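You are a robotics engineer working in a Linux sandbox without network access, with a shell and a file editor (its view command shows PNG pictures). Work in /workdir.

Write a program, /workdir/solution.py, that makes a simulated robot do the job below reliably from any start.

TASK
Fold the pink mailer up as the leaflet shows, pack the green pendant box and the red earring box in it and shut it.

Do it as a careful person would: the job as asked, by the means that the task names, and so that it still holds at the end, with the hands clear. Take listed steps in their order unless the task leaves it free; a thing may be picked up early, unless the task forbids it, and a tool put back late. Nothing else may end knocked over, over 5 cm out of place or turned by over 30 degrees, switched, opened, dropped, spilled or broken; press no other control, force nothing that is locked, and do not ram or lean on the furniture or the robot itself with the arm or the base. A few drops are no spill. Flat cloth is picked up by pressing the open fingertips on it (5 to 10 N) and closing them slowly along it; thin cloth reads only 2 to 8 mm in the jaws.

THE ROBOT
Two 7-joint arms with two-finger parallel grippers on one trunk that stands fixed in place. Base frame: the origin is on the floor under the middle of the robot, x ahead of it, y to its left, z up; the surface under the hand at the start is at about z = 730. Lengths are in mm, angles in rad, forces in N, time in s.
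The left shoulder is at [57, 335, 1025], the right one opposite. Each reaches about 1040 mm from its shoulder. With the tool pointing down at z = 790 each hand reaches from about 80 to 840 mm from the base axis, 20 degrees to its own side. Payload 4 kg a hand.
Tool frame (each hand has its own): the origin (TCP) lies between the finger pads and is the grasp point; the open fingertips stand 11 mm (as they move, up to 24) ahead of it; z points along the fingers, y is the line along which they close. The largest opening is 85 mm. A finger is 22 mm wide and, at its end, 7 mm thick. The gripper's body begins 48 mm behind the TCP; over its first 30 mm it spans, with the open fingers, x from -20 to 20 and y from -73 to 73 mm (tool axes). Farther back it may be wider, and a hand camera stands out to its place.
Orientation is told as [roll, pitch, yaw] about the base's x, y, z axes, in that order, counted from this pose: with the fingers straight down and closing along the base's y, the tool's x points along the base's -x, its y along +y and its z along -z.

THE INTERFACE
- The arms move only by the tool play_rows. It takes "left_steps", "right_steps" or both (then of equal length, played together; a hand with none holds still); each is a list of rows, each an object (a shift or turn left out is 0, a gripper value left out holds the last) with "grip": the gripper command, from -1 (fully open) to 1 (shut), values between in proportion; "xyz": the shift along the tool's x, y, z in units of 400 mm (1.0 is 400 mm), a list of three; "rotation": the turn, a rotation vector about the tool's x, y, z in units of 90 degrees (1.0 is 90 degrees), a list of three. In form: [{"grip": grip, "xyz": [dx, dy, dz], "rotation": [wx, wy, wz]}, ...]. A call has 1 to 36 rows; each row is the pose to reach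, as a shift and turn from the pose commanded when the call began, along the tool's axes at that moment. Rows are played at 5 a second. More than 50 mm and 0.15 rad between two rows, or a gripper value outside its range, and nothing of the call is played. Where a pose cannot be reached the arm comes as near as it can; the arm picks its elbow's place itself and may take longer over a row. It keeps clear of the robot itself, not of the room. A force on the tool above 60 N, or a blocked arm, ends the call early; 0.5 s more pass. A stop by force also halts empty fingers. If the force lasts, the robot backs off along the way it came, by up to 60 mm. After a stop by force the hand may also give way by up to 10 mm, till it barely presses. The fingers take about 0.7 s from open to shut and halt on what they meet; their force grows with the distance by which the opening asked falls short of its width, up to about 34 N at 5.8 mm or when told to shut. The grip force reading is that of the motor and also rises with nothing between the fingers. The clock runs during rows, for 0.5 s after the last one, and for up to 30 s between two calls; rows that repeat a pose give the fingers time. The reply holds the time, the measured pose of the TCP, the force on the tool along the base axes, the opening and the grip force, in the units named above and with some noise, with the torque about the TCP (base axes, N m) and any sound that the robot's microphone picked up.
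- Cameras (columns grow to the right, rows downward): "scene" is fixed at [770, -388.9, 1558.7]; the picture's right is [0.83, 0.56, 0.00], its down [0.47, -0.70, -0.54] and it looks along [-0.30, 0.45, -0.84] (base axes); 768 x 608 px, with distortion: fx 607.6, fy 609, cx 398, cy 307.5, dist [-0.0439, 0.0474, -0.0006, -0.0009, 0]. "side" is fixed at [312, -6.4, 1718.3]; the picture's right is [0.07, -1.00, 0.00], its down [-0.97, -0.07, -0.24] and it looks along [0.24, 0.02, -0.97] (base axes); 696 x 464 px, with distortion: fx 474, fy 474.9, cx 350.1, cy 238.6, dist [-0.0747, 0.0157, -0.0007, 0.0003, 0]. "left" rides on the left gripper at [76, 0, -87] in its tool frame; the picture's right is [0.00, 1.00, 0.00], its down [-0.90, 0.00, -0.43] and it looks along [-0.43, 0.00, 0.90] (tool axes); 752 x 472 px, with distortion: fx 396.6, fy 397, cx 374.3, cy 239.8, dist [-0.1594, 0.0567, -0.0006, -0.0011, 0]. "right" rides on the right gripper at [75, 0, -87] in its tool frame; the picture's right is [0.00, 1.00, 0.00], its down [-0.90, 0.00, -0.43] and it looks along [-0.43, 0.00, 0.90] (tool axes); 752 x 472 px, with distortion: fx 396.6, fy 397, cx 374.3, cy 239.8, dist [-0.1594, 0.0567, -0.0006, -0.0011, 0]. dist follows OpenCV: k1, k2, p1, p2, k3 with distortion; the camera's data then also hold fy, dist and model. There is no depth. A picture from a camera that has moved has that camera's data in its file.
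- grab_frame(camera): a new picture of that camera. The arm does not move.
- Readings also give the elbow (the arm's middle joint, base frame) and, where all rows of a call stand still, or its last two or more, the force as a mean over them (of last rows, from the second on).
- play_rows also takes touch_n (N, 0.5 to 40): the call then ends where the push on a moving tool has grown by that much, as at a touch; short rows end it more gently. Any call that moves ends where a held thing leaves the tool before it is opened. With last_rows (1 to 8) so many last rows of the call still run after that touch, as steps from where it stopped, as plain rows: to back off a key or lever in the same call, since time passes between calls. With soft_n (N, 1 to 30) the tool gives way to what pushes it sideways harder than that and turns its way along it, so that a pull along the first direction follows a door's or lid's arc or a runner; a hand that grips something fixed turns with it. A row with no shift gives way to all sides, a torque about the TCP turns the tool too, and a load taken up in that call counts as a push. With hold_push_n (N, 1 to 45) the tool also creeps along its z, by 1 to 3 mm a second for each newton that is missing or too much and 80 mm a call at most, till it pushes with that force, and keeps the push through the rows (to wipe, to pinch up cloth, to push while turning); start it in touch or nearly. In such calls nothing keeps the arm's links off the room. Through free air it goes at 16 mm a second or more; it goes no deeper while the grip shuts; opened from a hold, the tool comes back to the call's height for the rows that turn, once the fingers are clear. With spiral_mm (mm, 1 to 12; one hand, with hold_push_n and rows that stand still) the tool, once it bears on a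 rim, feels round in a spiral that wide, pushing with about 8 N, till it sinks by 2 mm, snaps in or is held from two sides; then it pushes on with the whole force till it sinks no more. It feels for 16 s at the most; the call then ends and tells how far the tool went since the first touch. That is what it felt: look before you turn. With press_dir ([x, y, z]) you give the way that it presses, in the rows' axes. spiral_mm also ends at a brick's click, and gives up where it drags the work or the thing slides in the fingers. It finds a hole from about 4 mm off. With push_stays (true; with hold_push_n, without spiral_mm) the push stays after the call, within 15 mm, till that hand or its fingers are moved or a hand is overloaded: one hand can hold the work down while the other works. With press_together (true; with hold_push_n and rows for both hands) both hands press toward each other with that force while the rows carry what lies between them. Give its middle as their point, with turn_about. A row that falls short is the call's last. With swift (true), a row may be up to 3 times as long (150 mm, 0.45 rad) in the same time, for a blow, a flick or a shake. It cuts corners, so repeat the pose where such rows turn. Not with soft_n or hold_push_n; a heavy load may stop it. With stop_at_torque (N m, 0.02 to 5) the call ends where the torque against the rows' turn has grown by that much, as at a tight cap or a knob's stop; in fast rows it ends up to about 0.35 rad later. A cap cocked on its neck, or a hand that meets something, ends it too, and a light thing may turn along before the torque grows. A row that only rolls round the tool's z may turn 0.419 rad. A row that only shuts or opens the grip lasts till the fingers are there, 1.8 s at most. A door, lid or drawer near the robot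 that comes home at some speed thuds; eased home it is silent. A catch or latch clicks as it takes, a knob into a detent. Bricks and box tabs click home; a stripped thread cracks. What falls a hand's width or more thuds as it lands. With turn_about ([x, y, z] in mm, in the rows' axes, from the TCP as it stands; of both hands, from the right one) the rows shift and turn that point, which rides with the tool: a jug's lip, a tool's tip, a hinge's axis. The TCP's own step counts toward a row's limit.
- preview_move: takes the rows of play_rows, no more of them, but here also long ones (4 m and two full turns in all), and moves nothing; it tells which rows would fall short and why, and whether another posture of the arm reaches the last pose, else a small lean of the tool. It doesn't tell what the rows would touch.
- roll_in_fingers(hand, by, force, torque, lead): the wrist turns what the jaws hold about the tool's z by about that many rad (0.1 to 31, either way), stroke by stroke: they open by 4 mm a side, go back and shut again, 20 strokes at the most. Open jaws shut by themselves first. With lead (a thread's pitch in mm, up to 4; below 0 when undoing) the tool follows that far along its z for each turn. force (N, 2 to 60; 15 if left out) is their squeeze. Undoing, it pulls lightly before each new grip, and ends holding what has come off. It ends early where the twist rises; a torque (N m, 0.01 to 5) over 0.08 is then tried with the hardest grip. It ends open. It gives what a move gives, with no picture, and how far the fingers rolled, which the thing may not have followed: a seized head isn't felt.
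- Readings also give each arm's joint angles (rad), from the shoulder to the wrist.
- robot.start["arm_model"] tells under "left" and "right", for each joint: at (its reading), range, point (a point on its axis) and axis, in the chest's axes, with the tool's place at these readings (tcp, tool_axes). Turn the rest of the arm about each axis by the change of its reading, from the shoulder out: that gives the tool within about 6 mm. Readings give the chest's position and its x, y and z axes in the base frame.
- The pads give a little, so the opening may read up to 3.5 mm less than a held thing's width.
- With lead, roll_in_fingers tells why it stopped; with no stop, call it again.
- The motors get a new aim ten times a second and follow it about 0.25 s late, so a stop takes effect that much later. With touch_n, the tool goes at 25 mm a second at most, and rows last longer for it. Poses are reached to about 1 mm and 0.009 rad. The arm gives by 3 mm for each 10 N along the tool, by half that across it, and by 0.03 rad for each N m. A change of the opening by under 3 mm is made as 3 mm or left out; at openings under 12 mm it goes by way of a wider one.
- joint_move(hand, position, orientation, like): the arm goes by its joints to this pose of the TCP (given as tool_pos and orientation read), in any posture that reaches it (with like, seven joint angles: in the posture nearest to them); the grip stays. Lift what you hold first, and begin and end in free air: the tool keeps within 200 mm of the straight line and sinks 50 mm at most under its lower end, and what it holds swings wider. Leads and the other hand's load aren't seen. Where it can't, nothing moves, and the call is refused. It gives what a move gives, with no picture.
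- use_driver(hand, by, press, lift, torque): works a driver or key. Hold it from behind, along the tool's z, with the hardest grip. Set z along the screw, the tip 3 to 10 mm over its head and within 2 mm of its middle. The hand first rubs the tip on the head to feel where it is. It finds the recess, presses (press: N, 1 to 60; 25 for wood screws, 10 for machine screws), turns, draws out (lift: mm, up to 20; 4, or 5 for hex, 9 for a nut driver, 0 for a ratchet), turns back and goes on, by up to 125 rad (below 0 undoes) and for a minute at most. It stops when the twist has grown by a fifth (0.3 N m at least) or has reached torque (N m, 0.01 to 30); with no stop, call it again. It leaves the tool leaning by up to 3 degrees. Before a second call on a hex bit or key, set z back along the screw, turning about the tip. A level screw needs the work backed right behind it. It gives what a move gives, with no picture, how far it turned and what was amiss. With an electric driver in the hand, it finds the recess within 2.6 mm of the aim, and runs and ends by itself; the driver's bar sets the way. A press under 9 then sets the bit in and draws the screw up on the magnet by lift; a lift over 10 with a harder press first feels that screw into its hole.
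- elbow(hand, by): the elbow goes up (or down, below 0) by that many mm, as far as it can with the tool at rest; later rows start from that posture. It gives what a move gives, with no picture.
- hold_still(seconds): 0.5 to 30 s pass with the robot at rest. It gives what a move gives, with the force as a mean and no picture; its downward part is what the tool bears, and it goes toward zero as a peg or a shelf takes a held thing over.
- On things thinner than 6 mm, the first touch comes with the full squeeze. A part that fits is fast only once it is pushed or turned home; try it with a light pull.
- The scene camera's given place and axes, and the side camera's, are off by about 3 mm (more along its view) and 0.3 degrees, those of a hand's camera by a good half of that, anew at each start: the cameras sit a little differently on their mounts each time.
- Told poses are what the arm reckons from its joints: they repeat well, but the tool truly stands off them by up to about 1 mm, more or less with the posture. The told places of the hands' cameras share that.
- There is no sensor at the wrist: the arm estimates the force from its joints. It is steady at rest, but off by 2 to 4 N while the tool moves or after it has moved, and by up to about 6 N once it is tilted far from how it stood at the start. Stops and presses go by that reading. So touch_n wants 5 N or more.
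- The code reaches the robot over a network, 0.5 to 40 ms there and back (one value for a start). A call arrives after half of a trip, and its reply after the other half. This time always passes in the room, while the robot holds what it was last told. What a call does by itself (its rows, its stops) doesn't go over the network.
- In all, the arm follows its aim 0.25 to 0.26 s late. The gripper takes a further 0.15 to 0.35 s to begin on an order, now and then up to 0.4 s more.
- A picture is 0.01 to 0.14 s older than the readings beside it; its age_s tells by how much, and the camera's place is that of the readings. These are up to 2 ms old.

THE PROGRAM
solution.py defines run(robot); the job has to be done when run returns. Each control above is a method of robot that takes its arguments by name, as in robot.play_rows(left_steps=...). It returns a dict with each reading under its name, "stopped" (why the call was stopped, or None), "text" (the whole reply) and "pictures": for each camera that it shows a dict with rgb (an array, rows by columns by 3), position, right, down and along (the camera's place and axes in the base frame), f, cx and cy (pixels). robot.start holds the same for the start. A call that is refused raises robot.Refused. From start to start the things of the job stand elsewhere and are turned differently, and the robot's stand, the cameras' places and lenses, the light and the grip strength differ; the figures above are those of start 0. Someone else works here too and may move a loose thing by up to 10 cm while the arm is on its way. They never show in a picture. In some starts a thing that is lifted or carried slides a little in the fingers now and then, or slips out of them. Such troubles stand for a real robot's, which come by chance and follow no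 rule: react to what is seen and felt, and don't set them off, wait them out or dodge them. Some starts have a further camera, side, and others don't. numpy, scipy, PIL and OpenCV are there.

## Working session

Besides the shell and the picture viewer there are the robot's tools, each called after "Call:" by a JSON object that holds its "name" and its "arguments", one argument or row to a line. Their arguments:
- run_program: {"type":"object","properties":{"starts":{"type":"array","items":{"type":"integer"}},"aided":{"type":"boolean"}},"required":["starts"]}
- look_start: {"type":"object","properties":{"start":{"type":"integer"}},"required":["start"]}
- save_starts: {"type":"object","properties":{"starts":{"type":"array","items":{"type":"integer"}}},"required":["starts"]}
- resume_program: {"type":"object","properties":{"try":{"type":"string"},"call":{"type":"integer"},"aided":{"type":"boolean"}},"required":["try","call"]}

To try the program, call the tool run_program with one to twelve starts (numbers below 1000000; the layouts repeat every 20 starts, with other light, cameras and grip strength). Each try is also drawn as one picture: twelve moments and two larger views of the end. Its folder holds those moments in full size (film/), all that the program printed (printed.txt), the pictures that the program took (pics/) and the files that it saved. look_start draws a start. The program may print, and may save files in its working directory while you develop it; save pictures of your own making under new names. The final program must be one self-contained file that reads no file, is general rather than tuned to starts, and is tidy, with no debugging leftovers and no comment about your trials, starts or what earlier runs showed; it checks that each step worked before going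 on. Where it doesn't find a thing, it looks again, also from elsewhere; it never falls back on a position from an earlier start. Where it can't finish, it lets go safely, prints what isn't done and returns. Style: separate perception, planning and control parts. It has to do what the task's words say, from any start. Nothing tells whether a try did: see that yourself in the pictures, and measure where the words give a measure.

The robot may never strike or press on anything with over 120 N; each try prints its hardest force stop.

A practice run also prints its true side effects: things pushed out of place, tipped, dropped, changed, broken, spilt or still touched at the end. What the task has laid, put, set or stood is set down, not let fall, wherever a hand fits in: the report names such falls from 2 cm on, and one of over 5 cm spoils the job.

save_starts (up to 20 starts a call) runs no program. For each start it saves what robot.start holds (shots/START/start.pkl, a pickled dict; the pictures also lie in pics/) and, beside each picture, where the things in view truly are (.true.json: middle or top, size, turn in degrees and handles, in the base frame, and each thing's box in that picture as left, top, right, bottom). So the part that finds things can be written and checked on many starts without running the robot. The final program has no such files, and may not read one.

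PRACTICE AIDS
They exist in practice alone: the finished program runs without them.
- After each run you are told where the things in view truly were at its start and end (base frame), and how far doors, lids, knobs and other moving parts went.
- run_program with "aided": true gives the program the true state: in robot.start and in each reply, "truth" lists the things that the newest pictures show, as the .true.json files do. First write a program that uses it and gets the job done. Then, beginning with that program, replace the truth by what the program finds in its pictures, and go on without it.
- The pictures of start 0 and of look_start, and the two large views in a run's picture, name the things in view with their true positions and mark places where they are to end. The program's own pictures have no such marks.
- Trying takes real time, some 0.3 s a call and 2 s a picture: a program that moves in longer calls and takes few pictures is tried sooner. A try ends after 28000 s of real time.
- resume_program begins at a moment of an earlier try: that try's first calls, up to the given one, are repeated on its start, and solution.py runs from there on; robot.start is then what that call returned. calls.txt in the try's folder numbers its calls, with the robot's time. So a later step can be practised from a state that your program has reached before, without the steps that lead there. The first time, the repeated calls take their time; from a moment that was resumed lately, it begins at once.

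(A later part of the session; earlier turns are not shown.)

View /workdir/view/a.png

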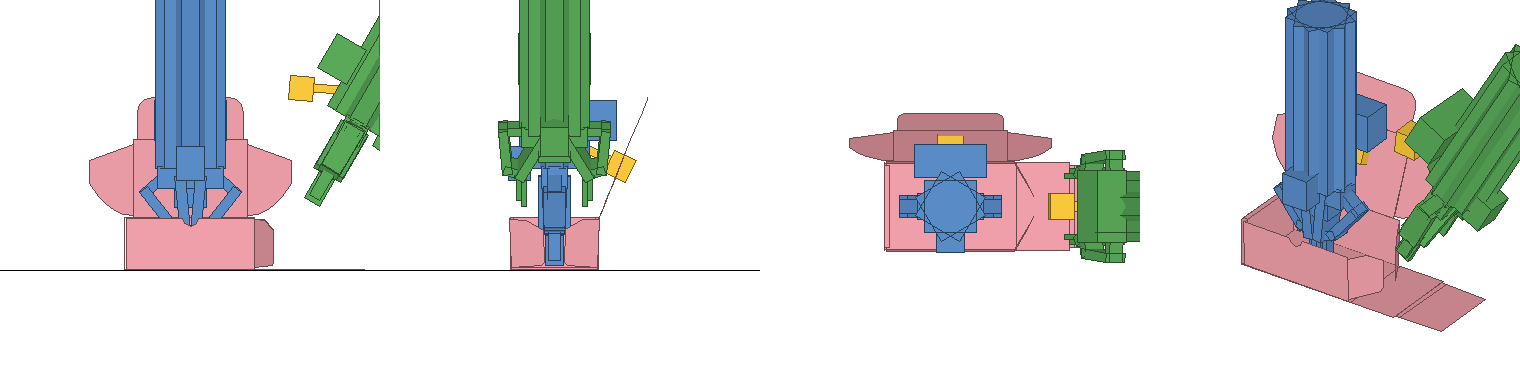

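```bash
cd /workdir; ls; ls dev runs; cat dev/lib0.py
```

```text
__pycache__
dev
pics
runs
shots
solution.py
start0
view
dev:
cam.py
e1.py
e2.py
e3.py
e4.py
e5.py
e6.py
geo.py
lib0.py
mk.sh
model.py

runs:
002_start18
003_start18
004_start18
005_start18
006_start18
007_start18
008_start18
009_start18
010_start18
011_start18
012_start18
import numpy as np, cv2, json, time, pickle
from scipy.spatial.transform import Rotation as Rot, Slerp
R0=np.diag([-1.,1.,-1.])
def Rx(a): return Rot.from_euler('x',a,degrees=True).as_matrix()
def Ry(a): return Rot.from_euler('y',a,degrees=True).as_matrix()
def Rz(a): return Rot.from_euler('z',a,degrees=True).as_matrix()
def V(*a): return np.array(a,float)
def rpy2R(o): return Rot.from_euler('xyz',o).as_matrix()@R0
def R2rpy(R): return Rot.from_matrix(R@R0.T).as_euler('xyz')
def w2g(w): return float(np.clip(1-2*w/85.,-1,1))
class Bot:
    def __init__(s,robot):
        s.r=robot; s.last=robot.start; s.cmd={}; s.grip={}; s.n=0; s.truth={}
        for h in('left','right'):
            s.sync(h); w=s.last[h+'_width']; s.grip[h]=-1. if w>84 else (1. if w<1 else w2g(w))
        s.note(robot.start)
    def note(s,r):
        for k in ('left_tool_pos',):
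            if k in r: s.last=r
        t=r.get('truth')
        if t:
            if isinstance(t,dict): t=t.get('things',[])
            s.fresh={x['name']:x for x in t}
            s.truth.update(s.fresh)
        return r
    def meas(s,h): return np.array(s.last[h+'_tool_pos'],float),rpy2R(s.last[h+'_orientation'])
    def sync(s,h): s.cmd[h]=s.meas(h)
    def F(s,h): return np.array(s.last[h+'_ft_force'])
    def play(s,paths,verbose=True,**kw):
        """paths: hand -> list of (p,R,grip)"""
        n=max(len(v) for v in paths.values())
        paths={h:list(v)+[v[-1]]*(n-len(v)) for h,v in paths.items()}
        for i in range(0,n,36):
            args={}
            for h,v in paths.items():
                p0,Rr=s.cmd[h]; rows=[]
                for p,R,g in v[i:i+36]:
                    rows.append(dict(xyz=list(map(float,Rr.T@(p-p0)/400)),rotation=list(map(float,Rot.from_matrix(Rr.T@R).as_rotvec()/(np.pi/2))),grip=float(g)))
                args[h+'_steps']=rows
            r=s.note(s.r.play_rows(**args,**kw)); s.n+=1
            for h,v in paths.items():
                p,R,g=v[i:i+36][-1]; s.cmd[h]=(p,R); s.grip[h]=g
            if r['stopped'] or kw.get('hold_push_n') or kw.get('soft_n') or 'out of reach' in r['text']:
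                for h in paths: s.sync(h)
            if verbose or r['stopped'] or 'out of reach' in r['text']:
                for h in paths:
                    p,R=s.meas(h); e=p-paths[h][i:i+36][-1][0]
                    print(f"#{s.n} t={r['t']:.1f} {h} p={np.round(p,1)} err={np.round(e,1)} aerr={np.degrees(Rot.from_matrix(R@paths[h][i:i+36][-1][1].T).magnitude()):.1f} F={np.round(s.F(h),1)} w={r[h+'_width']} {(r['stopped'] or '')[:70]}",[l[:200] for l in r['text'].split('\n') if 'sound' in l or 'short' in l or 'reach' in l or 'click' in l] or '')
            if r['stopped'] or 'out of reach' in r['text']: return r
        return r
    def seg(s,a,b,step=40,astep=.13,n=None):
        (p0,Ra,g0),(p1,Rb,g1)=a,b
        rv=Rot.from_matrix(Ra.T@Rb).as_rotvec()
        n=n or max(1,int(np.ceil(max(np.linalg.norm(p1-p0)/step,np.linalg.norm(rv)/astep))))
        return [(p0+(p1-p0)*k/n,Ra@Rot.from_rotvec(rv*k/n).as_matrix(),g1) for k in range(1,n+1)]
    def path(s,h,way,step=40,astep=.13):
        cur=(*s.cmd[h],s.grip[h]); out=[]
        for w in way:
            p=w[0] if w[0] is not None else cur[0]; R=w[1] if len(w)>1 and w[1] is not None else cur[1]; g=w[2] if len(w)>2 and w[2] is not None else cur[2]
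            nx=(np.array(p,float),R,g); out+=s.seg(cur,nx,step,astep); cur=nx
        return out
    def go(s,h,*way,step=40,astep=.13,**kw): return s.play({h:s.path(h,way,step,astep)},**kw)
    def go2(s,wl,wr,step=40,astep=.13,**kw): return s.play({'left':s.path('left',wl,step,astep),'right':s.path('right',wr,step,astep)},**kw)
    def pic(s,cam,name=None):
        r=s.note(s.r.grab_frame(camera=cam)); s.n+=1; p=r['pictures'][cam]
        if name:
            cv2.imwrite(name+'.png',p['rgb'][...,::-1]); pickle.dump(p,open(name+'.pkl','wb'))
        return p
    def angles(s):
        d={''.join(w[0] for w in n.replace('pink mailer ','').split()).upper():round(t['now']) for n,t in s.fresh.items() if 'now' in t and 'mailer' in n}
        m=s.fresh.get('pink mailer',{})
        return ' '.join(f'{k}={d[k]}' for k in sorted(d) if d[k])+f" | {m.get('centre')} {m.get('yaw')} {m.get('tilt')}"
```

```bash
cd /workdir/dev; cat model.py; cat geo.py; cat cam.py; cat mk.sh
```

```text
import numpy as np
from scipy.spatial.transform import Rotation as Rot
def V(*a): return np.array(a,float)
def unit(v): return np.asarray(v,float)/np.linalg.norm(v)
def turn(axis,deg): return Rot.from_rotvec(unit(axis)*np.radians(deg)).as_matrix()
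X_,Y_,Z_=np.eye(3)
MID=1.3
def sym(half): return half+[(-x,y) for x,y in reversed(half) if x]
def build_panels():
    P={'floor':(None,None,None,sym([(83,-54),(83,54)])),
       'front':('floor',(0,-54),(-1,0),sym([(0,-108),(7,-111),(10,-118),(80,-118),(80,-54)])),
       'back':('floor',(0,54),(1,0),sym([(80,54),(80,119)])),
       'lid':('back',(0,119),(1,0),sym([(71.5,119),(71.5,223.6)])),
       'flap':('lid',(0,223.6),(1,0),sym([(66.5,223.6),(66.5,261),(64,271),(57,278),(47,280.5)]))}
    side={'front ear':('front',80,[(80,-57),(80,-116),(105,-115),(128,-101),(128,-61),(124,-57)]),
          'back ear':('back',80,[(80,57),(124,57),(128,61),(128,102),(105,116),(80,117)]),
          'outer':('floor',83,[(83,-55),(148.2,-55),(148.2,55),(83,55)]),
          'top':('outer',148.2,[(148.2,-51),(155,-51),(155,51),(148.2,51)]),
          'inner':('top',155,[(155,-51),(217.5,-48),(217.5,48),(155,51)]),
          'wing':('lid',71.5,[(71.5,121.5),(84,123),(95,128),(105,136),(115,147),(126.5,165),(126.5,196),(71.5,217)])}
    for s,sn in((1,'right'),(-1,'left')):
        for n,(par,x,poly) in side.items():
            poly=[(s*a,b) for a,b in poly][::s]
            P[f'{sn} {n}']=(par if par in P else f'{sn} {par}',(s*x,0),(0,-s),poly)
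    return P
PANELS=build_panels()
def frames(ang):
    T={}
    for n,(par,piv,ax,poly) in PANELS.items():
        if par is None: T[n]=(np.eye(3),np.zeros(3)); continue
        R=turn(V(*ax,0),ang.get(n,0.)); p=V(*piv,MID); Rp,tp=T[par]
        T[n]=(Rp@R,Rp@(p-R@p)+tp)
    return T
def on(ang,n,x,y,z=MID):
    R,t=frames(ang)[n]; return R@V(x,y,z)+t
def tip_reach(w): return 24-56.9+np.sqrt(57.15**2-(w/2-5.7)**2)
def hand_boxes(w):
    """list of (centre, R, half) in the tool frame"""
    t=tip_reach(w); out=[]; I=np.eye(3)
    def box(x0,x1,y0,y1,z0,z1,name): out.append((V((x0+x1)/2,(y0+y1)/2,(z0+z1)/2),I,np.abs(V(x1-x0,y1-y0,z1-z0))/2,name))
    def link(a,b,r,hx,name):
        a=V(0,*a);b=V(0,*b);d=unit(b-a); out.append(((a+b)/2,np.column_stack([X_,np.cross(d,X_),d]),V(hx,r,np.linalg.norm(b-a)/2+r*.8),name))
    for s in(1,-1):
        h=w/2
        box(-11,11,s*h,s*(h+6.8),t-37.5,t,'pad'); box(-7.5,7.5,s*(h+6.5),s*(h+13),t-45,t-6,'fing')
        A=(s*(h+7),t-46); Bq=(s*(h+24),t-51.5); C=(s*(56+9*np.sqrt(w/85)),-67-25*w/85)
        link(A,(s*12.7,-83),6.5,19.5,'knuck'); link(A,Bq,6,13,'foll'); link(Bq,C,6,13.5,'coup'); link(C,(s*31,-90),6,9,'drv')
    box(-15,15,-20,20,-75,-49,'palm'); box(-16,16,-41,41,-100,-72,'palm')
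    for a in(0,30,60):
        out.append((V(0,0,-215),turn(Z_,a),V(32,32,118),'body'))
    box(-58,-30,-18,18,-125,-82,'block')
    out.append((V(82,0,-100),turn(Y_,-25.5),V(15,16,15),'cam')); out.append((V(55,0,-115),turn(Y_,-25.5),V(22,6,5),'cam'))
    box(36,78,-45,45,-182,-132,'vis')
    return out
import numpy as np,cv2,pickle
from model import *
from scipy.spatial import cKDTree
from functools import lru_cache
R0=np.diag([-1.,1.,-1.])
@lru_cache(None)
def hand_pts(w):
    P=[];N=[]
    for c,R,h,name in hand_boxes(w):
        st=2.5 if name in('pad','fing') else (8 if name in('body','vis') else 4)
        g=[np.linspace(-a,a,max(2,int(2*a/st)+1)) for a in h]
        G=np.stack(np.meshgrid(*g,indexing='ij'),-1).reshape(-1,3); G=G[(np.abs(np.abs(G)-h)<1e-6).any(1)]
        P.append(G@R.T+c); N+= [name]*len(G)
    return np.vstack(P),np.array(N)
def poly_sd(poly,q):
    poly=np.array(poly,float); a=poly; b=np.roll(poly,-1,0); e=b-a
    d=q[:,None]-a; t=np.clip((d*e).sum(-1)/(e*e).sum(-1),0,1); dist=np.linalg.norm(d-t[...,None]*e,axis=-1).min(1)
    cr=((a[:,1]>q[:,None,1])!=(b[:,1]>q[:,None,1]))&(q[:,None,0]<a[:,0]+(q[:,None,1]-a[:,1])*e[:,0]/np.where(e[:,1]==0,1e-9,e[:,1]))
    return np.where(cr.sum(1)%2==1,-dist,dist)
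def world_pts(pose):
    p,R,w=pose; P,N=hand_pts(int(round(w))); return P@R.T+p,N
def clear(pose,ang,lim=8):
    P,N=world_pts(pose); out={}
    i=P[:,2].argmin()
    if P[i,2]<lim: out['table']=(round(P[i,2],1),N[i])
    for n,(R,t) in frames(ang).items():
        q=(P-t)@R; m=np.abs(q[:,2]-MID)<lim+2
        if not m.any(): continue
        s=poly_sd(PANELS[n][3],q[m,:2]); dz=np.abs(q[m,2]-MID)-MID
        d=np.hypot(np.maximum(s,0),np.maximum(dz,0)); pen=(s<0)&(dz<.8)
        for part in set(N[m][d<lim]):
            k=N[m]==part; v=d[k].min()
            if (pen&k).any():
                zz=q[N==part,2]-MID; v=min(v,-min(zz.max(),-zz.min(),-s[pen&k].min())) 
            key=n if part in('pad',) else n+'*'
            if key not in out or v<out[key][0]: out[key]=(round(v,1),part)
    return {k:f'{v[0]}' +('' if v[1]=='pad' else '/'+v[1]) for k,v in out.items()}
def hand_gap(a,b):
    A,Na=world_pts(a);B,Nb=world_pts(b); d,j=cKDTree(A).query(B); i=d.argmin(); return f'{d[i]:.0f}({Na[j[i]]}-{Nb[i]})'
def render(ang,hands,views=((0,0),(90,0),(0,90),(35,30)),size=380,scale=.8,centre=(0,20,100)):
    faces=[]
    for n,(R,t) in frames(ang).items():
        poly=np.array([(x,y,MID) for x,y in PANELS[n][3]])@R.T+t; faces.append((poly,(170,160,240)))
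    for k,(p,R,w) in enumerate(hands):
        for c,Rb,h,name in hand_boxes(w):
            for ax in range(3):
                for s in(-1,1):
                    o=[i for i in range(3) if i!=ax]; q=np.zeros((4,3)); q[:,ax]=s; q[:,o[0]]=[-1,1,1,-1]; q[:,o[1]]=[-1,-1,1,1]
                    faces.append((((q*h)@Rb.T+c)@R.T+p,(60,200,250) if name=='cam' else ((200,140,90),(90,170,90))[k%2]))
    ims=[]
    for az,el in views:
        Rv=turn(X_,el)@turn(Z_,-az); im=np.full((size,size,3),255,np.uint8); zb=np.full((size,size),1e9); yy,xx=np.mgrid[:size,:size]
        for poly,col in faces:
            q=(poly-centre)@Rv.T*scale; uv=np.c_[q[:,0]+size/2,size/2-q[:,2]]; nrm=np.cross(q[1]-q[0],q[2]-q[0]); nrm/=np.linalg.norm(nrm)+1e-9
            m=np.zeros((size,size),np.uint8); pts=np.round(uv).astype(np.int32); cv2.fillPoly(m,[pts],1); cv2.polylines(m,[pts],True,2); i=m>0
            dep=np.clip(q[0,1]-(nrm[0]*(xx[i]-uv[0,0])-nrm[2]*(yy[i]-uv[0,1]))/(nrm[1] if abs(nrm[1])>1e-3 else 1e-3),q[:,1].min(),q[:,1].max())-(m[i]==2)*.7
            ok=dep<zb[i]; ii=(yy[i][ok],xx[i][ok]); zb[ii]=dep[ok]
            im[ii]=np.where((m[ii]==2)[:,None],np.array(col)*.45,np.array(col)*(.65+.35*abs(nrm[1])))
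        if el==0: v=int(size/2+centre[2]*scale); cv2.line(im,(0,v),(size,v),(0,0,0),1)
        ims.append(im)
    return np.hstack(ims)
class Arm:
    def __init__(s,h,start=0):
        st=pickle.load(open(f'/workdir/shots/{start}/start.pkl','rb')); m=st['arm_model'][h]
        s.at=np.array(m['at']); s.rng=np.array(m['range']); s.pt=np.array(m['point'])+V(0,0,1024.8); s.ax=np.array([unit(a) for a in m['axis']])
        s.tcp=np.array(m['tcp'])+V(0,0,1024.8); s.R=np.array(m['tool_axes']).T; s.q=s.at.copy(); s.h=h
    def fk(s,q):
        R=np.eye(3);t=np.zeros(3);A=[];P=[]
        for i in range(7):
            a=R@s.ax[i];p=R@s.pt[i]+t;A.append(a);P.append(p)
            Q=Rot.from_rotvec(a*(q[i]-s.at[i])).as_matrix(); R=Q@R; t=Q@(t-p)+p
        return R@s.tcp+t,R@s.R,np.array(A),np.array(P)
    def ik(s,p,R,it=25):
        q=s.q.copy(); mid=s.rng.mean(1); half=(s.rng[:,1]-s.rng[:,0])/2
        for k in range(it):
            c,Rc,A,P=s.fk(q); e=np.r_[(p-c)/300,Rot.from_matrix(R@Rc.T).as_rotvec()]
            if k>2 and np.linalg.norm(e)<1e-3: break
            J=np.vstack([np.cross(A,c-P).T/300,A.T]); u=(q-mid)/half
            Wt=np.ones(7)
            for _ in range(3):
                Ji=(J*Wt).T@np.linalg.inv((J*Wt)@J.T+1e-4*np.eye(6)); dq=Ji@e
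                if k<3: dq+=(np.eye(7)-Ji@J)@(-.25*np.sign(u)*np.maximum(np.abs(u)-.85,0)/.15*Wt)*.3
                bad=(np.abs((q+dq-mid)/half)>1)&(Wt>0)
                if not bad.any(): break
                Wt[bad]=1e-4
            q=np.clip(q+dq*min(1,.3/(np.abs(dq).max()+1e-9)),s.rng[:,0],s.rng[:,1])
        c,Rc,A,P=s.fk(q); s.q=q; s.P=P
        return np.linalg.norm(p-c)+300*Rot.from_matrix(R@Rc.T).magnitude(),(half-np.abs(q-mid))
import numpy as np,cv2,pickle,json
def project(p,P):
    P=np.asarray(P,float); d=P-np.array(p['position'])
    z=d@np.array(p['along']); x=d@np.array(p['right'])/z; y=d@np.array(p['down'])/z
    k1,k2,p1,p2,k3=p.get('dist',[0]*5); r2=x*x+y*y; g=1+k1*r2+k2*r2**2+k3*r2**3
    u=(x*g+2*p1*x*y+p2*(r2+2*x*x))*p['f']+p['cx']; v=(y*g+p1*(r2+2*y*y)+2*p2*x*y)*p.get('fy',p['f'])+p['cy']
    bad=(z<=0)|(r2>2.5)
    return np.stack([np.where(bad,-1e4,u),np.where(bad,-1e4,v)],-1)
def rect(p,o,ex,ey,xr,yr,s,grid=10):
    xs=np.arange(xr[0],xr[1],1/s); ys=np.arange(yr[1],yr[0],-1/s)
    P=np.array(o)+xs[None,:,None]*np.array(ex)+ys[:,None,None]*np.array(ey)
    uv=project(p,P).astype(np.float32)
    im=cv2.remap(np.ascontiguousarray(p['rgb'][...,::-1]),uv[...,0],uv[...,1],cv2.INTER_CUBIC)
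    if grid:
        ov=im.copy()
        for x in range(int(np.ceil(xr[0]/grid))*grid,xr[1],grid):
            u=int(round((x-xr[0])*s)); cv2.line(ov,(u,0),(u,im.shape[0]),(255,0,0) if x%50 else (0,160,0),1)
            if x%(2*grid)==0: cv2.putText(im,str(x),(u-12,12),0,.4,(0,0,0),1);cv2.putText(ov,str(x),(u-12,12),0,.4,(0,0,0),1)
        for y in range(int(np.ceil(yr[0]/grid))*grid,yr[1],grid):
            v=int(round((yr[1]-y)*s)); cv2.line(ov,(0,v),(im.shape[1],v),(255,0,0) if y%50 else (0,160,0),1)
            if y%(2*grid)==0: cv2.putText(im,str(y),(0,v+4),0,.4,(0,0,0),1);cv2.putText(ov,str(y),(0,v+4),0,.4,(0,0,0),1)
        im=cv2.addWeighted(im,.75,ov,.25,0)
    return im
#!/bin/bash
cd /workdir/dev; cat "$@" > ../solution.py; python3 -m py_compile ../solution.py && echo ok
```

View /workdir/start0/pics/000_scene.png

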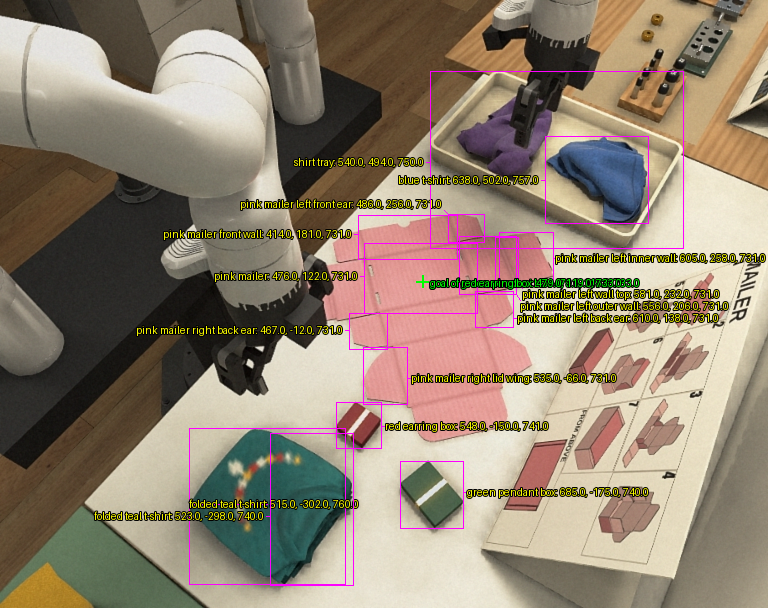

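View /workdir/start0/pics/000_side.png

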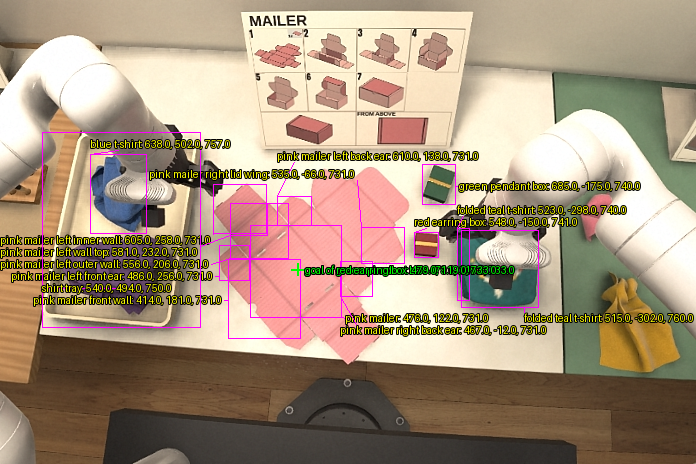

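```bash
cd /workdir/dev; for f in e4.py e5.py e6.py; do echo "## $f"; cat $f; done; cat ../runs/009_start18/printed.txt | cut -c1-220 | head -60
```

```text
## e4.py
def run(robot):
    b=Bot(robot); b.pic('side')
    m=b.truth['pink mailer']; c=V(*m['centre']); c[2]=730; M=Rz(m['yaw'])
    W=lambda x,y,z: c+M@V(x,y,z)
    B=M@Rz(90)
    def tip(P,R,off=(0,0,24),g=1): return (P-R@V(*off),R,g)
    off=(-11,0,24); R=B@Ry(-35)@R0
    def show(n):
        t=b.truth['pink mailer front wall']; print(n,t['now'],np.round(M.T@b.F('right'),1),b.angles())
    def face(a,r=50):
        u=V(0,-np.cos(np.radians(a)),np.sin(np.radians(a))); n=V(0,-np.sin(np.radians(a)),-np.cos(np.radians(a)))
        Rm=M.T@R; P=V(25,-54,1.3)+r*u+1.3*n
        gap=max(0,-(Rm@V(22,0,0))@n)
        return tip(W(*(P+gap*n)),R,off)
    def arc(a0,a1): b.go('right',*[face(a) for a in np.linspace(a0,a1,int(abs(a1-a0)/15)+2)],(None,),step=20,verbose=False)
    for hold in (0,3,6,12,24,30):
        arc(70,145); 
        if hold: b.note(robot.hold_still(seconds=hold))
        show(f'hold {hold}'); arc(145,70); show('   released')
    b.note(robot.hold_still(seconds=30)); show('later')
## e5.py
def run(robot):
    b=Bot(robot)
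    def frame():
        m=b.truth['pink mailer']; c=V(*m['centre']); c[2]=730; return c,Rz(m['yaw'])
    c,M=frame()
    W=lambda x,y,z: c+M@V(x,y,z)
    B=M@Rz(90)
    def tip(P,R,off=(0,0,24),g=1): return (P-R@V(*off),R,g)
    RL=B@Rz(90)@R0
    b.go('right',(V(400,-250,1000),Rz(90)@R0),verbose=False)
    b.go('left',tip(W(0,30,40),RL),tip(W(0,30,5),RL),verbose=False)
    b.pic('side')
    for f,d in ((6,(0,-15,0)),(6,(-15,0,0)),(15,(15,0,0)),(15,(0,15,0))):
        b.play({'left':[(*b.cmd['left'],1)]*5},hold_push_n=f)
        b.go('left',(b.cmd['left'][0]+M@V(*d),),(None,),(None,),step=3,hold_push_n=f); print(f,d,b.angles())
    b.go('left',(b.cmd['left'][0]+V(0,0,20),),verbose=False)
    # rotation with two fingertips
    g=w2g(80); RL=B@Rz(180)@R0; c,M=frame()
    b.go('left',tip(W(0,30,30),RL,(0,0,13),g),tip(W(0,30,5),RL,(0,0,13),g),verbose=False)
    b.play({'left':[(*b.cmd['left'],g)]*5},hold_push_n=8); print(b.angles())
    b.go('left',(None,Rz(-8)@b.cmd['left'][1]),(None,),(None,),astep=.03,hold_push_n=8); print('turn -8',b.angles())
    b.go('left',(b.cmd['left'][0]+V(0,0,20),),verbose=False)
    c,M=frame(); B=M@Rz(90)
    # side chain, inner pad face
    RL=B@Rx(-20)@Rz(180)@R0
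    b.go('left',tip(W(40,0,20),RL),tip(W(40,0,8),RL),verbose=False)
    b.play({'left':[(*b.cmd['left'],1)]*6},hold_push_n=30,push_stays=True,press_dir=list(RL.T@V(0,0,-1))); print(b.angles())
    R=B@Rz(90)@R0; off=(-11,0,24)
    def pt(x,z): return tip(W(x,0,z),R,off)
    b.go('right',pt(225,60),pt(225,10),verbose=False); b.go('right',pt(224,0.2),step=5,verbose=False); b.pic('right','r0'); b.pic('side')
    for x,z in ((211,.2),(210.5,10),(208,20),(204,30),(196,40),(185,50)):
        b.go('right',pt(x,z),step=3,verbose=False); print(x,z,np.round(M.T@b.F('right'),1),np.round(M.T@(b.meas('right')[0]+R@V(*off)-c),1),b.angles())
    b.pic('right','r1')
    b.go('right',pt(230,50),step=10,verbose=False); print('released',b.angles())
## e6.py
def run(robot):
    b=Bot(robot); b.pic('side')
    m=b.truth['pink mailer']; c=V(*m['centre']); c[2]=730; M=Rz(m['yaw'])
    W=lambda x,y,z: c+M@V(x,y,z)
    B=M@Rz(90)
    def tip(P,R,off=(0,0,24),g=1): return (P-R@V(*off),R,g)
    R=B@Rz(90)@R0; off=(-11,0,24)
    def pt(x,z): return tip(W(x,0,z),R,off)
    r=b.go('right',pt(225,60),pt(225,10)); print(r['text'])
    def prev(h,p,R):
        p0,Rr=b.cmd[h]
        rows=[dict(xyz=list(map(float,Rr.T@(q-p0)/400)),rotation=list(map(float,Rot.from_matrix(Rr.T@Q).as_rotvec()/(np.pi/2)))) for q,Q,g in b.seg((p0,Rr,1),(p,R,1),n=30)]
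        return robot.preview_move(**{h+'_steps':rows})['text']
    print(prev('right',*pt(45,30)[:2]))
#2 t=8.9 left p=[439.7 126.7 754.4] err=[-0.1  0.2 -0.1] aerr=0.2 F=[ 2.1 -2.3  0.2] w=70.6  
#3 t=11.0 left p=[439.4 125.5 749.6] err=[-0.4 -1.  -4.9] aerr=0.6 F=[-6.4 -0.4 33.8] w=72.9  
down 0.0 [-0.7  0.8  1.5] [  24.7 -123.5    0.5]  | [426.0, 125.0, 731.0] -84.0 0
press 0.2 [ 1.1 -7.1  2.3] [  25.1 -114.7    0. ] LOW=1 | [430.0, 125.0, 731.0] -84.0 0
10 7.8 [ 1.1 -7.4  0.1] [  24.9 -114.3    8.6] FW=8 LOW=1 | [430.0, 125.0, 731.0] -84.0 0
20 15.5 [ 0.8 -6.6 -0.7] [  25.1 -112.6   17.1] FW=16 LOW=1 | [430.0, 125.0, 731.0] -84.0 0
30 25.3 [ 1.2 -8.9  1.2] [  25.  -108.7   27.6] FW=25 LOW=1 | [430.0, 125.0, 731.0] -84.0 0
40 34.2 [  0.2 -10.1   3. ] [  25.2 -103.9   36.4] FW=34 LOW=1 | [430.0, 125.0, 731.0] -84.0 0
50 45.7 [ 1.5 -8.7  6.1] [ 24.2 -95.8  44.8] FW=46 LOW=1 | [430.0, 125.0, 731.0] -84.0 0
released 18.1 [-0.5  1.2 -0.6] [  24.5 -135.    52.1] FW=18 LOW=1 | [430.0, 125.0, 731.0] -84.0 0
60 54.7 [-0.3 -6.1 -2. ] [ 25.2 -81.4  43.9] FW=55 LOW=1 | [430.0, 125.0, 731.0] -84.0 0
90 83.9 [-1.6 -4.5  3. ] [ 25.2 -56.5  52.4] FW=84 LOW=1 | [430.0, 125.0, 731.0] -84.0 0
released 41.0 [ 0.2  1.  -0.9] [ 24.9 -98.9  25.2] FW=41 LOW=1 | [430.0, 125.0, 731.0] -84.0 0
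90 84.2 [ 1.1 -3.8  1.3] [ 24.8 -56.1  52.4] FW=84 LOW=1 | [430.0, 125.0, 731.0] -84.0 0
held 84.2 [ 1.  -3.6  1.3] [ 24.8 -55.8  52.4] FW=84 LOW=1 | [431.0, 124.0, 731.0] -84.0 0
released 48.3 [ 0.7 -0.9  0.2] [ 24.6 -98.8  25. ] FW=48 LOW=1 | [431.0, 124.0, 731.0] -84.0 0
90 84.4 [ 0.4 -1.3  1.7] [ 25.1 -55.7  52. ] FW=84 LOW=1 | [431.0, 124.0, 731.0] -84.0 0
120 113.8 [ 0.9 -2.1  4. ] [ 24.7 -31.3  46.1] FW=114 LOW=1 | [431.0, 124.0, 731.0] -84.0 0
released 57.6 [-0.8 -0.2 -1.3] [ 25.6 -91.8  34.2] FW=58 LOW=1 | [431.0, 124.0, 731.0] -84.0 0
150 139.7 [-0.6 -2.8  7.6] [ 24.5 -12.9  33.4] FW=140 LFE=-9 RFE=-9 | [431.0, 124.0, 731.0] -84.0 0
released 72.4 [-2.1 -0.4  1. ] [ 25.  -80.2  44.5] FW=72 LFE=-1 RFE=-1 | [431.0, 124.0, 731.0] -84.0 0
later 72.4 [-2.3 -0.4  1.1] [ 24.9 -80.2  44.6] FW=72 LFE=-1 RFE=-1 | [431.0, 124.0, 731.0] -84.0 0
real 136.42176723480225
```

```bash
cd /workdir; ls shots/0 shots/0/pics; python3 - <<'E'
import json,glob,numpy as np
for s in range(20):
    T={}
    for f in glob.glob(f'shots/{s}/pics/*.true.json'):
        d=json.load(open(f)); d=d if isinstance(d,list) else d.get('things',d)
        for t in d: T[t['name']]=t
    g=lambda n:(np.round(T[n]['centre'][:2]).astype(int).tolist(),round(T[n].get('yaw',0))) if n in T else None
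    print(s,'M',g('pink mailer'),'G',g('green pendant box'),'R',g('red earring box'),'tray',g('shirt tray'),'shirt',g('folded teal t-shirt'))
print(list(T)); print(T['pink mailer']); print(T['green pendant box'])
E
```

```text
shots/0:
pics
start.pkl

shots/0/pics:
000_left.json
000_left.png
000_left.true.json
000_right.json
000_right.png
000_right.true.json
000_scene.json
000_scene.png
000_scene.true.json
000_side.json
000_side.png
000_side.true.json
0 M ([476, 122], -134) G ([685, -175], -107) R ([548, -150], -92) tray ([540, 494], -90) shirt ([523, -298], -91)
1 M ([406, 69], -117) G ([649, -180], -78) R ([519, -159], -90) tray None shirt ([473, -298], -91)
2 M ([532, 44], -85) G ([741, -230], -79) R ([640, -184], -93) tray None shirt ([573, -348], -91)
3 M ([339, 101], -75) G ([572, -133], -82) R ([485, -147], -80) tray None shirt ([415, -302], -89)
4 M ([383, 232], -106) G ([606, 4], -99) R ([485, -1], -95) tray None shirt None
5 M ([342, 219], -117) G ([581, -44], -64) R ([498, -37], -88) tray ([440, 594], -90) shirt ([423, -198], -91)
6 M ([354, -13], -100) G ([598, -216], -80) R ([469, -209], -90) tray None shirt ([423, -348], -91)
7 M ([438, 137], -69) G ([657, -90], -118) R ([570, -110], -89) tray None shirt ([523, -248], -91)
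8 M ([495, 283], -97) G ([681, -1], -87) R ([580, 16], -99) tray None shirt None
9 M ([467, 170], -85) G ([726, -92], -112) R ([585, -79], -104) tray ([590, 544], -90) shirt ([573, -248], -91)
10 M ([558, 21], -47) G ([735, -231], -74) R ([597, -199], -96) tray None shirt ([573, -348], -91)
11 M ([323, 48], -70) G ([593, -145], -99) R ([503, -140], -106) tray None shirt ([423, -298], -91)
12 M ([411, 173], -97) G ([640, -37], -65) R ([519, -9], -90) tray None shirt ([473, -148], -91)
13 M ([385, 91], -105) G ([627, -141], -95) R ([492, -140], -72) tray None shirt ([473, -298], -91)
14 M ([411, 156], -110) G ([628, -97], -84) R ([542, -78], -119) tray None shirt ([473, -248], -91)
15 M ([429, 189], -119) G ([641, -97], -109) R ([490, -102], -91) tray None shirt ([473, -248], -91)
16 M ([543, 122], -102) G ([735, -193], -95) R ([609, -150], -97) tray None shirt None
17 M ([368, 122], -120) G ([641, -136], -96) R ([502, -151], -109) tray None shirt ([473, -298], -91)
18 M ([426, 125], -84) G ([702, -121], -113) R ([562, -76], -82) tray None shirt ([515, -252], -89)
19 M ([361, 264], -111) G ([603, 29], -83) R ([494, 23], -90) tray None shirt None
['pink mailer', 'green pendant box', 'pink mailer inside', 'red earring box', 'pink flannel', 'yellow duster', 'pink mailer left back ear', 'pink mailer left wall top', 'pink mailer left inner wall', 'pink mailer left outer wall', 'pink mailer left lid wing', 'pink mailer back wall', 'pink mailer left front ear', 'pink mailer lid', 'pink mailer front wall', 'purple t-shirt']
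{'name': 'pink mailer', 'centre': [361.0, 264.0, 731.0], 'size': [166.0, 108.0, 3.0], 'yaw': -111.0, 'tilt': 0, 'foot_top_z': [730.0, 733.0], 'box': [122, -15, 331, 94]}
{'name': 'green pendant box', 'centre': [603.0, 29.0, 740.0], 'size': [50.0, 72.0, 20.0], 'yaw': -83.0, 'tilt': 0, 'foot_top_z': [730.0, 750.0], 'box': [17, 214, 92, 282]}
```

```bash
cd /workdir; python3 - <<'E'
import json,glob,numpy as np
T={}
for f in glob.glob(f'shots/18/pics/*.true.json'):
    d=json.load(open(f)); d=d if isinstance(d,list) else d.get('things',d)
    for t in d: T[t['name']]=t
for n in T:
    if 'lid' in n or 'leaf' in n or 'inside' in n or 'flap' in n: print(T[n])
print(list(T))
E
ls runs/009_start18; cat dev/e3.py; python3 -c "import mujoco; print(mujoco.__version__)"
```

```text
{'name': 'pink mailer inside', 'top': [430.0, 125.0, 733.0], 'size': [122.0, 81.0], 'yaw': -84.0}
{'name': 'pink mailer left lid wing', 'centre': [586.0, 238.0, 731.0], 'handles': [[594.0, 263.0, 731.0]], 'moves': 'turns', 'axis': [0.99, 0.1, 0.0], 'pivot': [587.0, 214.0, 731.0], 'now': 0.0, 'shut_open': [90.0, 0.0], 'box': [372, 195, 439, 287]}
{'name': 'pink mailer lid', 'centre': [596.0, 143.0, 731.0], 'moves': 'turns', 'axis': [0.1, -0.99, 0.0], 'pivot': [544.0, 137.0, 731.0], 'now': -0.0, 'shut_open': [90.0, 0.0], 'box': [215, 193, 385, 306]}
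{'name': 'pink mailer tuck flap', 'centre': [677.0, 151.0, 731.0], 'handles': [[698.0, 153.0, 731.0]], 'moves': 'turns', 'axis': [0.1, -0.99, 0.0], 'pivot': [648.0, 148.0, 731.0], 'now': -0.0, 'shut_open': [90.0, 0.0], 'box': [248, 293, 383, 349]}
['pink mailer', 'green pendant box', 'pink mailer inside', 'red earring box', 'pink mailer left back ear', 'pink mailer back wall', 'pink mailer left lid wing', 'pink mailer left outer wall', 'pink mailer left wall top', 'pink mailer lid', 'pink mailer left inner wall', 'folded teal t-shirt', 'pink mailer left front ear', 'pink mailer right back ear', 'pink mailer tuck flap', 'pink mailer front wall']
calls.txt
film
film.png
pics
printed.txt
s1.pkl
s1.png
solution.py
def run(robot):
    t0=time.time()
    b=Bot(robot)
    m=b.truth['pink mailer']; c=V(*m['centre']); c[2]=730; M=Rz(m['yaw'])
    W=lambda x,y,z: c+M@V(x,y,z)
    B=M@Rz(90)
    def tip(P,R,off=(0,0,24),g=1): return (P-R@V(*off),R,g)
    RL=B@Ry(15)@Rz(180)@R0; R=B@R0; off=(-11,0,24); gl=w2g(70)
    b.go('right',tip(W(25,-135,40),R,off),verbose=False)
    b.go('left',(V(480,200,950),Rz(90)@R0,gl),tip(W(0,10,40),RL,(0,0,15),gl),tip(W(0,10,10),RL,(0,0,15),gl))
    pd=list(RL.T@V(0,0,-1))
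    b.play({'left':[(*b.cmd['left'],gl)]*8},hold_push_n=35,push_stays=True,press_dir=pd)
    b.pic('side')
    def pt(y,z): return tip(W(25,y,z),R,off)
    def edge(a,r): return pt(-54-r*np.cos(np.radians(a)),r*np.sin(np.radians(a))+.2)
    def show(n):
        t=b.truth['pink mailer front wall']; print(n,t['now'],np.round(M.T@b.F('right'),1),np.round(M.T@(b.meas('right')[0]+R@V(*off)-c),1),b.angles())
    b.go('right',pt(-123,0.2),step=10,verbose=False); show('down')
    b.go('right',edge(0,56.5),step=2,verbose=False); show('press')
    for a in (10,20,30,40,50):
        b.go('right',*[edge(x,56.5) for x in (a-7,a-3,a)],step=2,verbose=False); show(a)
    b.go("right",pt(-135,52),step=10,verbose=False); show('released')
    R=B@Ry(-35)@R0
    b.go("right",pt(-135,13.5),step=10,verbose=False); b.go("right",pt(-108,13.5),step=10,verbose=False)
    def face(a,r=50):
        u=V(0,-np.cos(np.radians(a)),np.sin(np.radians(a))); n=V(0,-np.sin(np.radians(a)),-np.cos(np.radians(a)))
        Rm=M.T@R; P=V(25,-54,1.3)+r*u+1.3*n
        gap=max(0,-(Rm@V(22,0,0))@n)
        if (Rm@V(0,0,-1))@n<0: gap=max(gap,(64-r)*np.tan(np.arcsin(-(Rm@V(0,0,-1))@n)))
        P=P+gap*n; P[2]=max(P[2],14)
        return tip(W(*P),R,off)
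    def arc(a0,a1): b.go('right',*[face(a) for a in np.linspace(a0,a1,int(abs(a1-a0)/12)+2)],(None,),(None,),step=12,verbose=False)
    arc(30,60); show(60); arc(60,90); show(90); arc(90,35); show('released')
    arc(35,90); show(90); b.note(robot.hold_still(seconds=15)); show('held'); arc(90,35); show('released')
    arc(35,90); show(90); arc(90,120); show(120); arc(120,45); show('released')
    arc(45,150); show(150); b.pic('scene','s1'); b.pic('side'); arc(150,60); show('released')
    b.note(robot.hold_still(seconds=10)); show('later')
    print('real',time.time()-t0)
3.10.0
```

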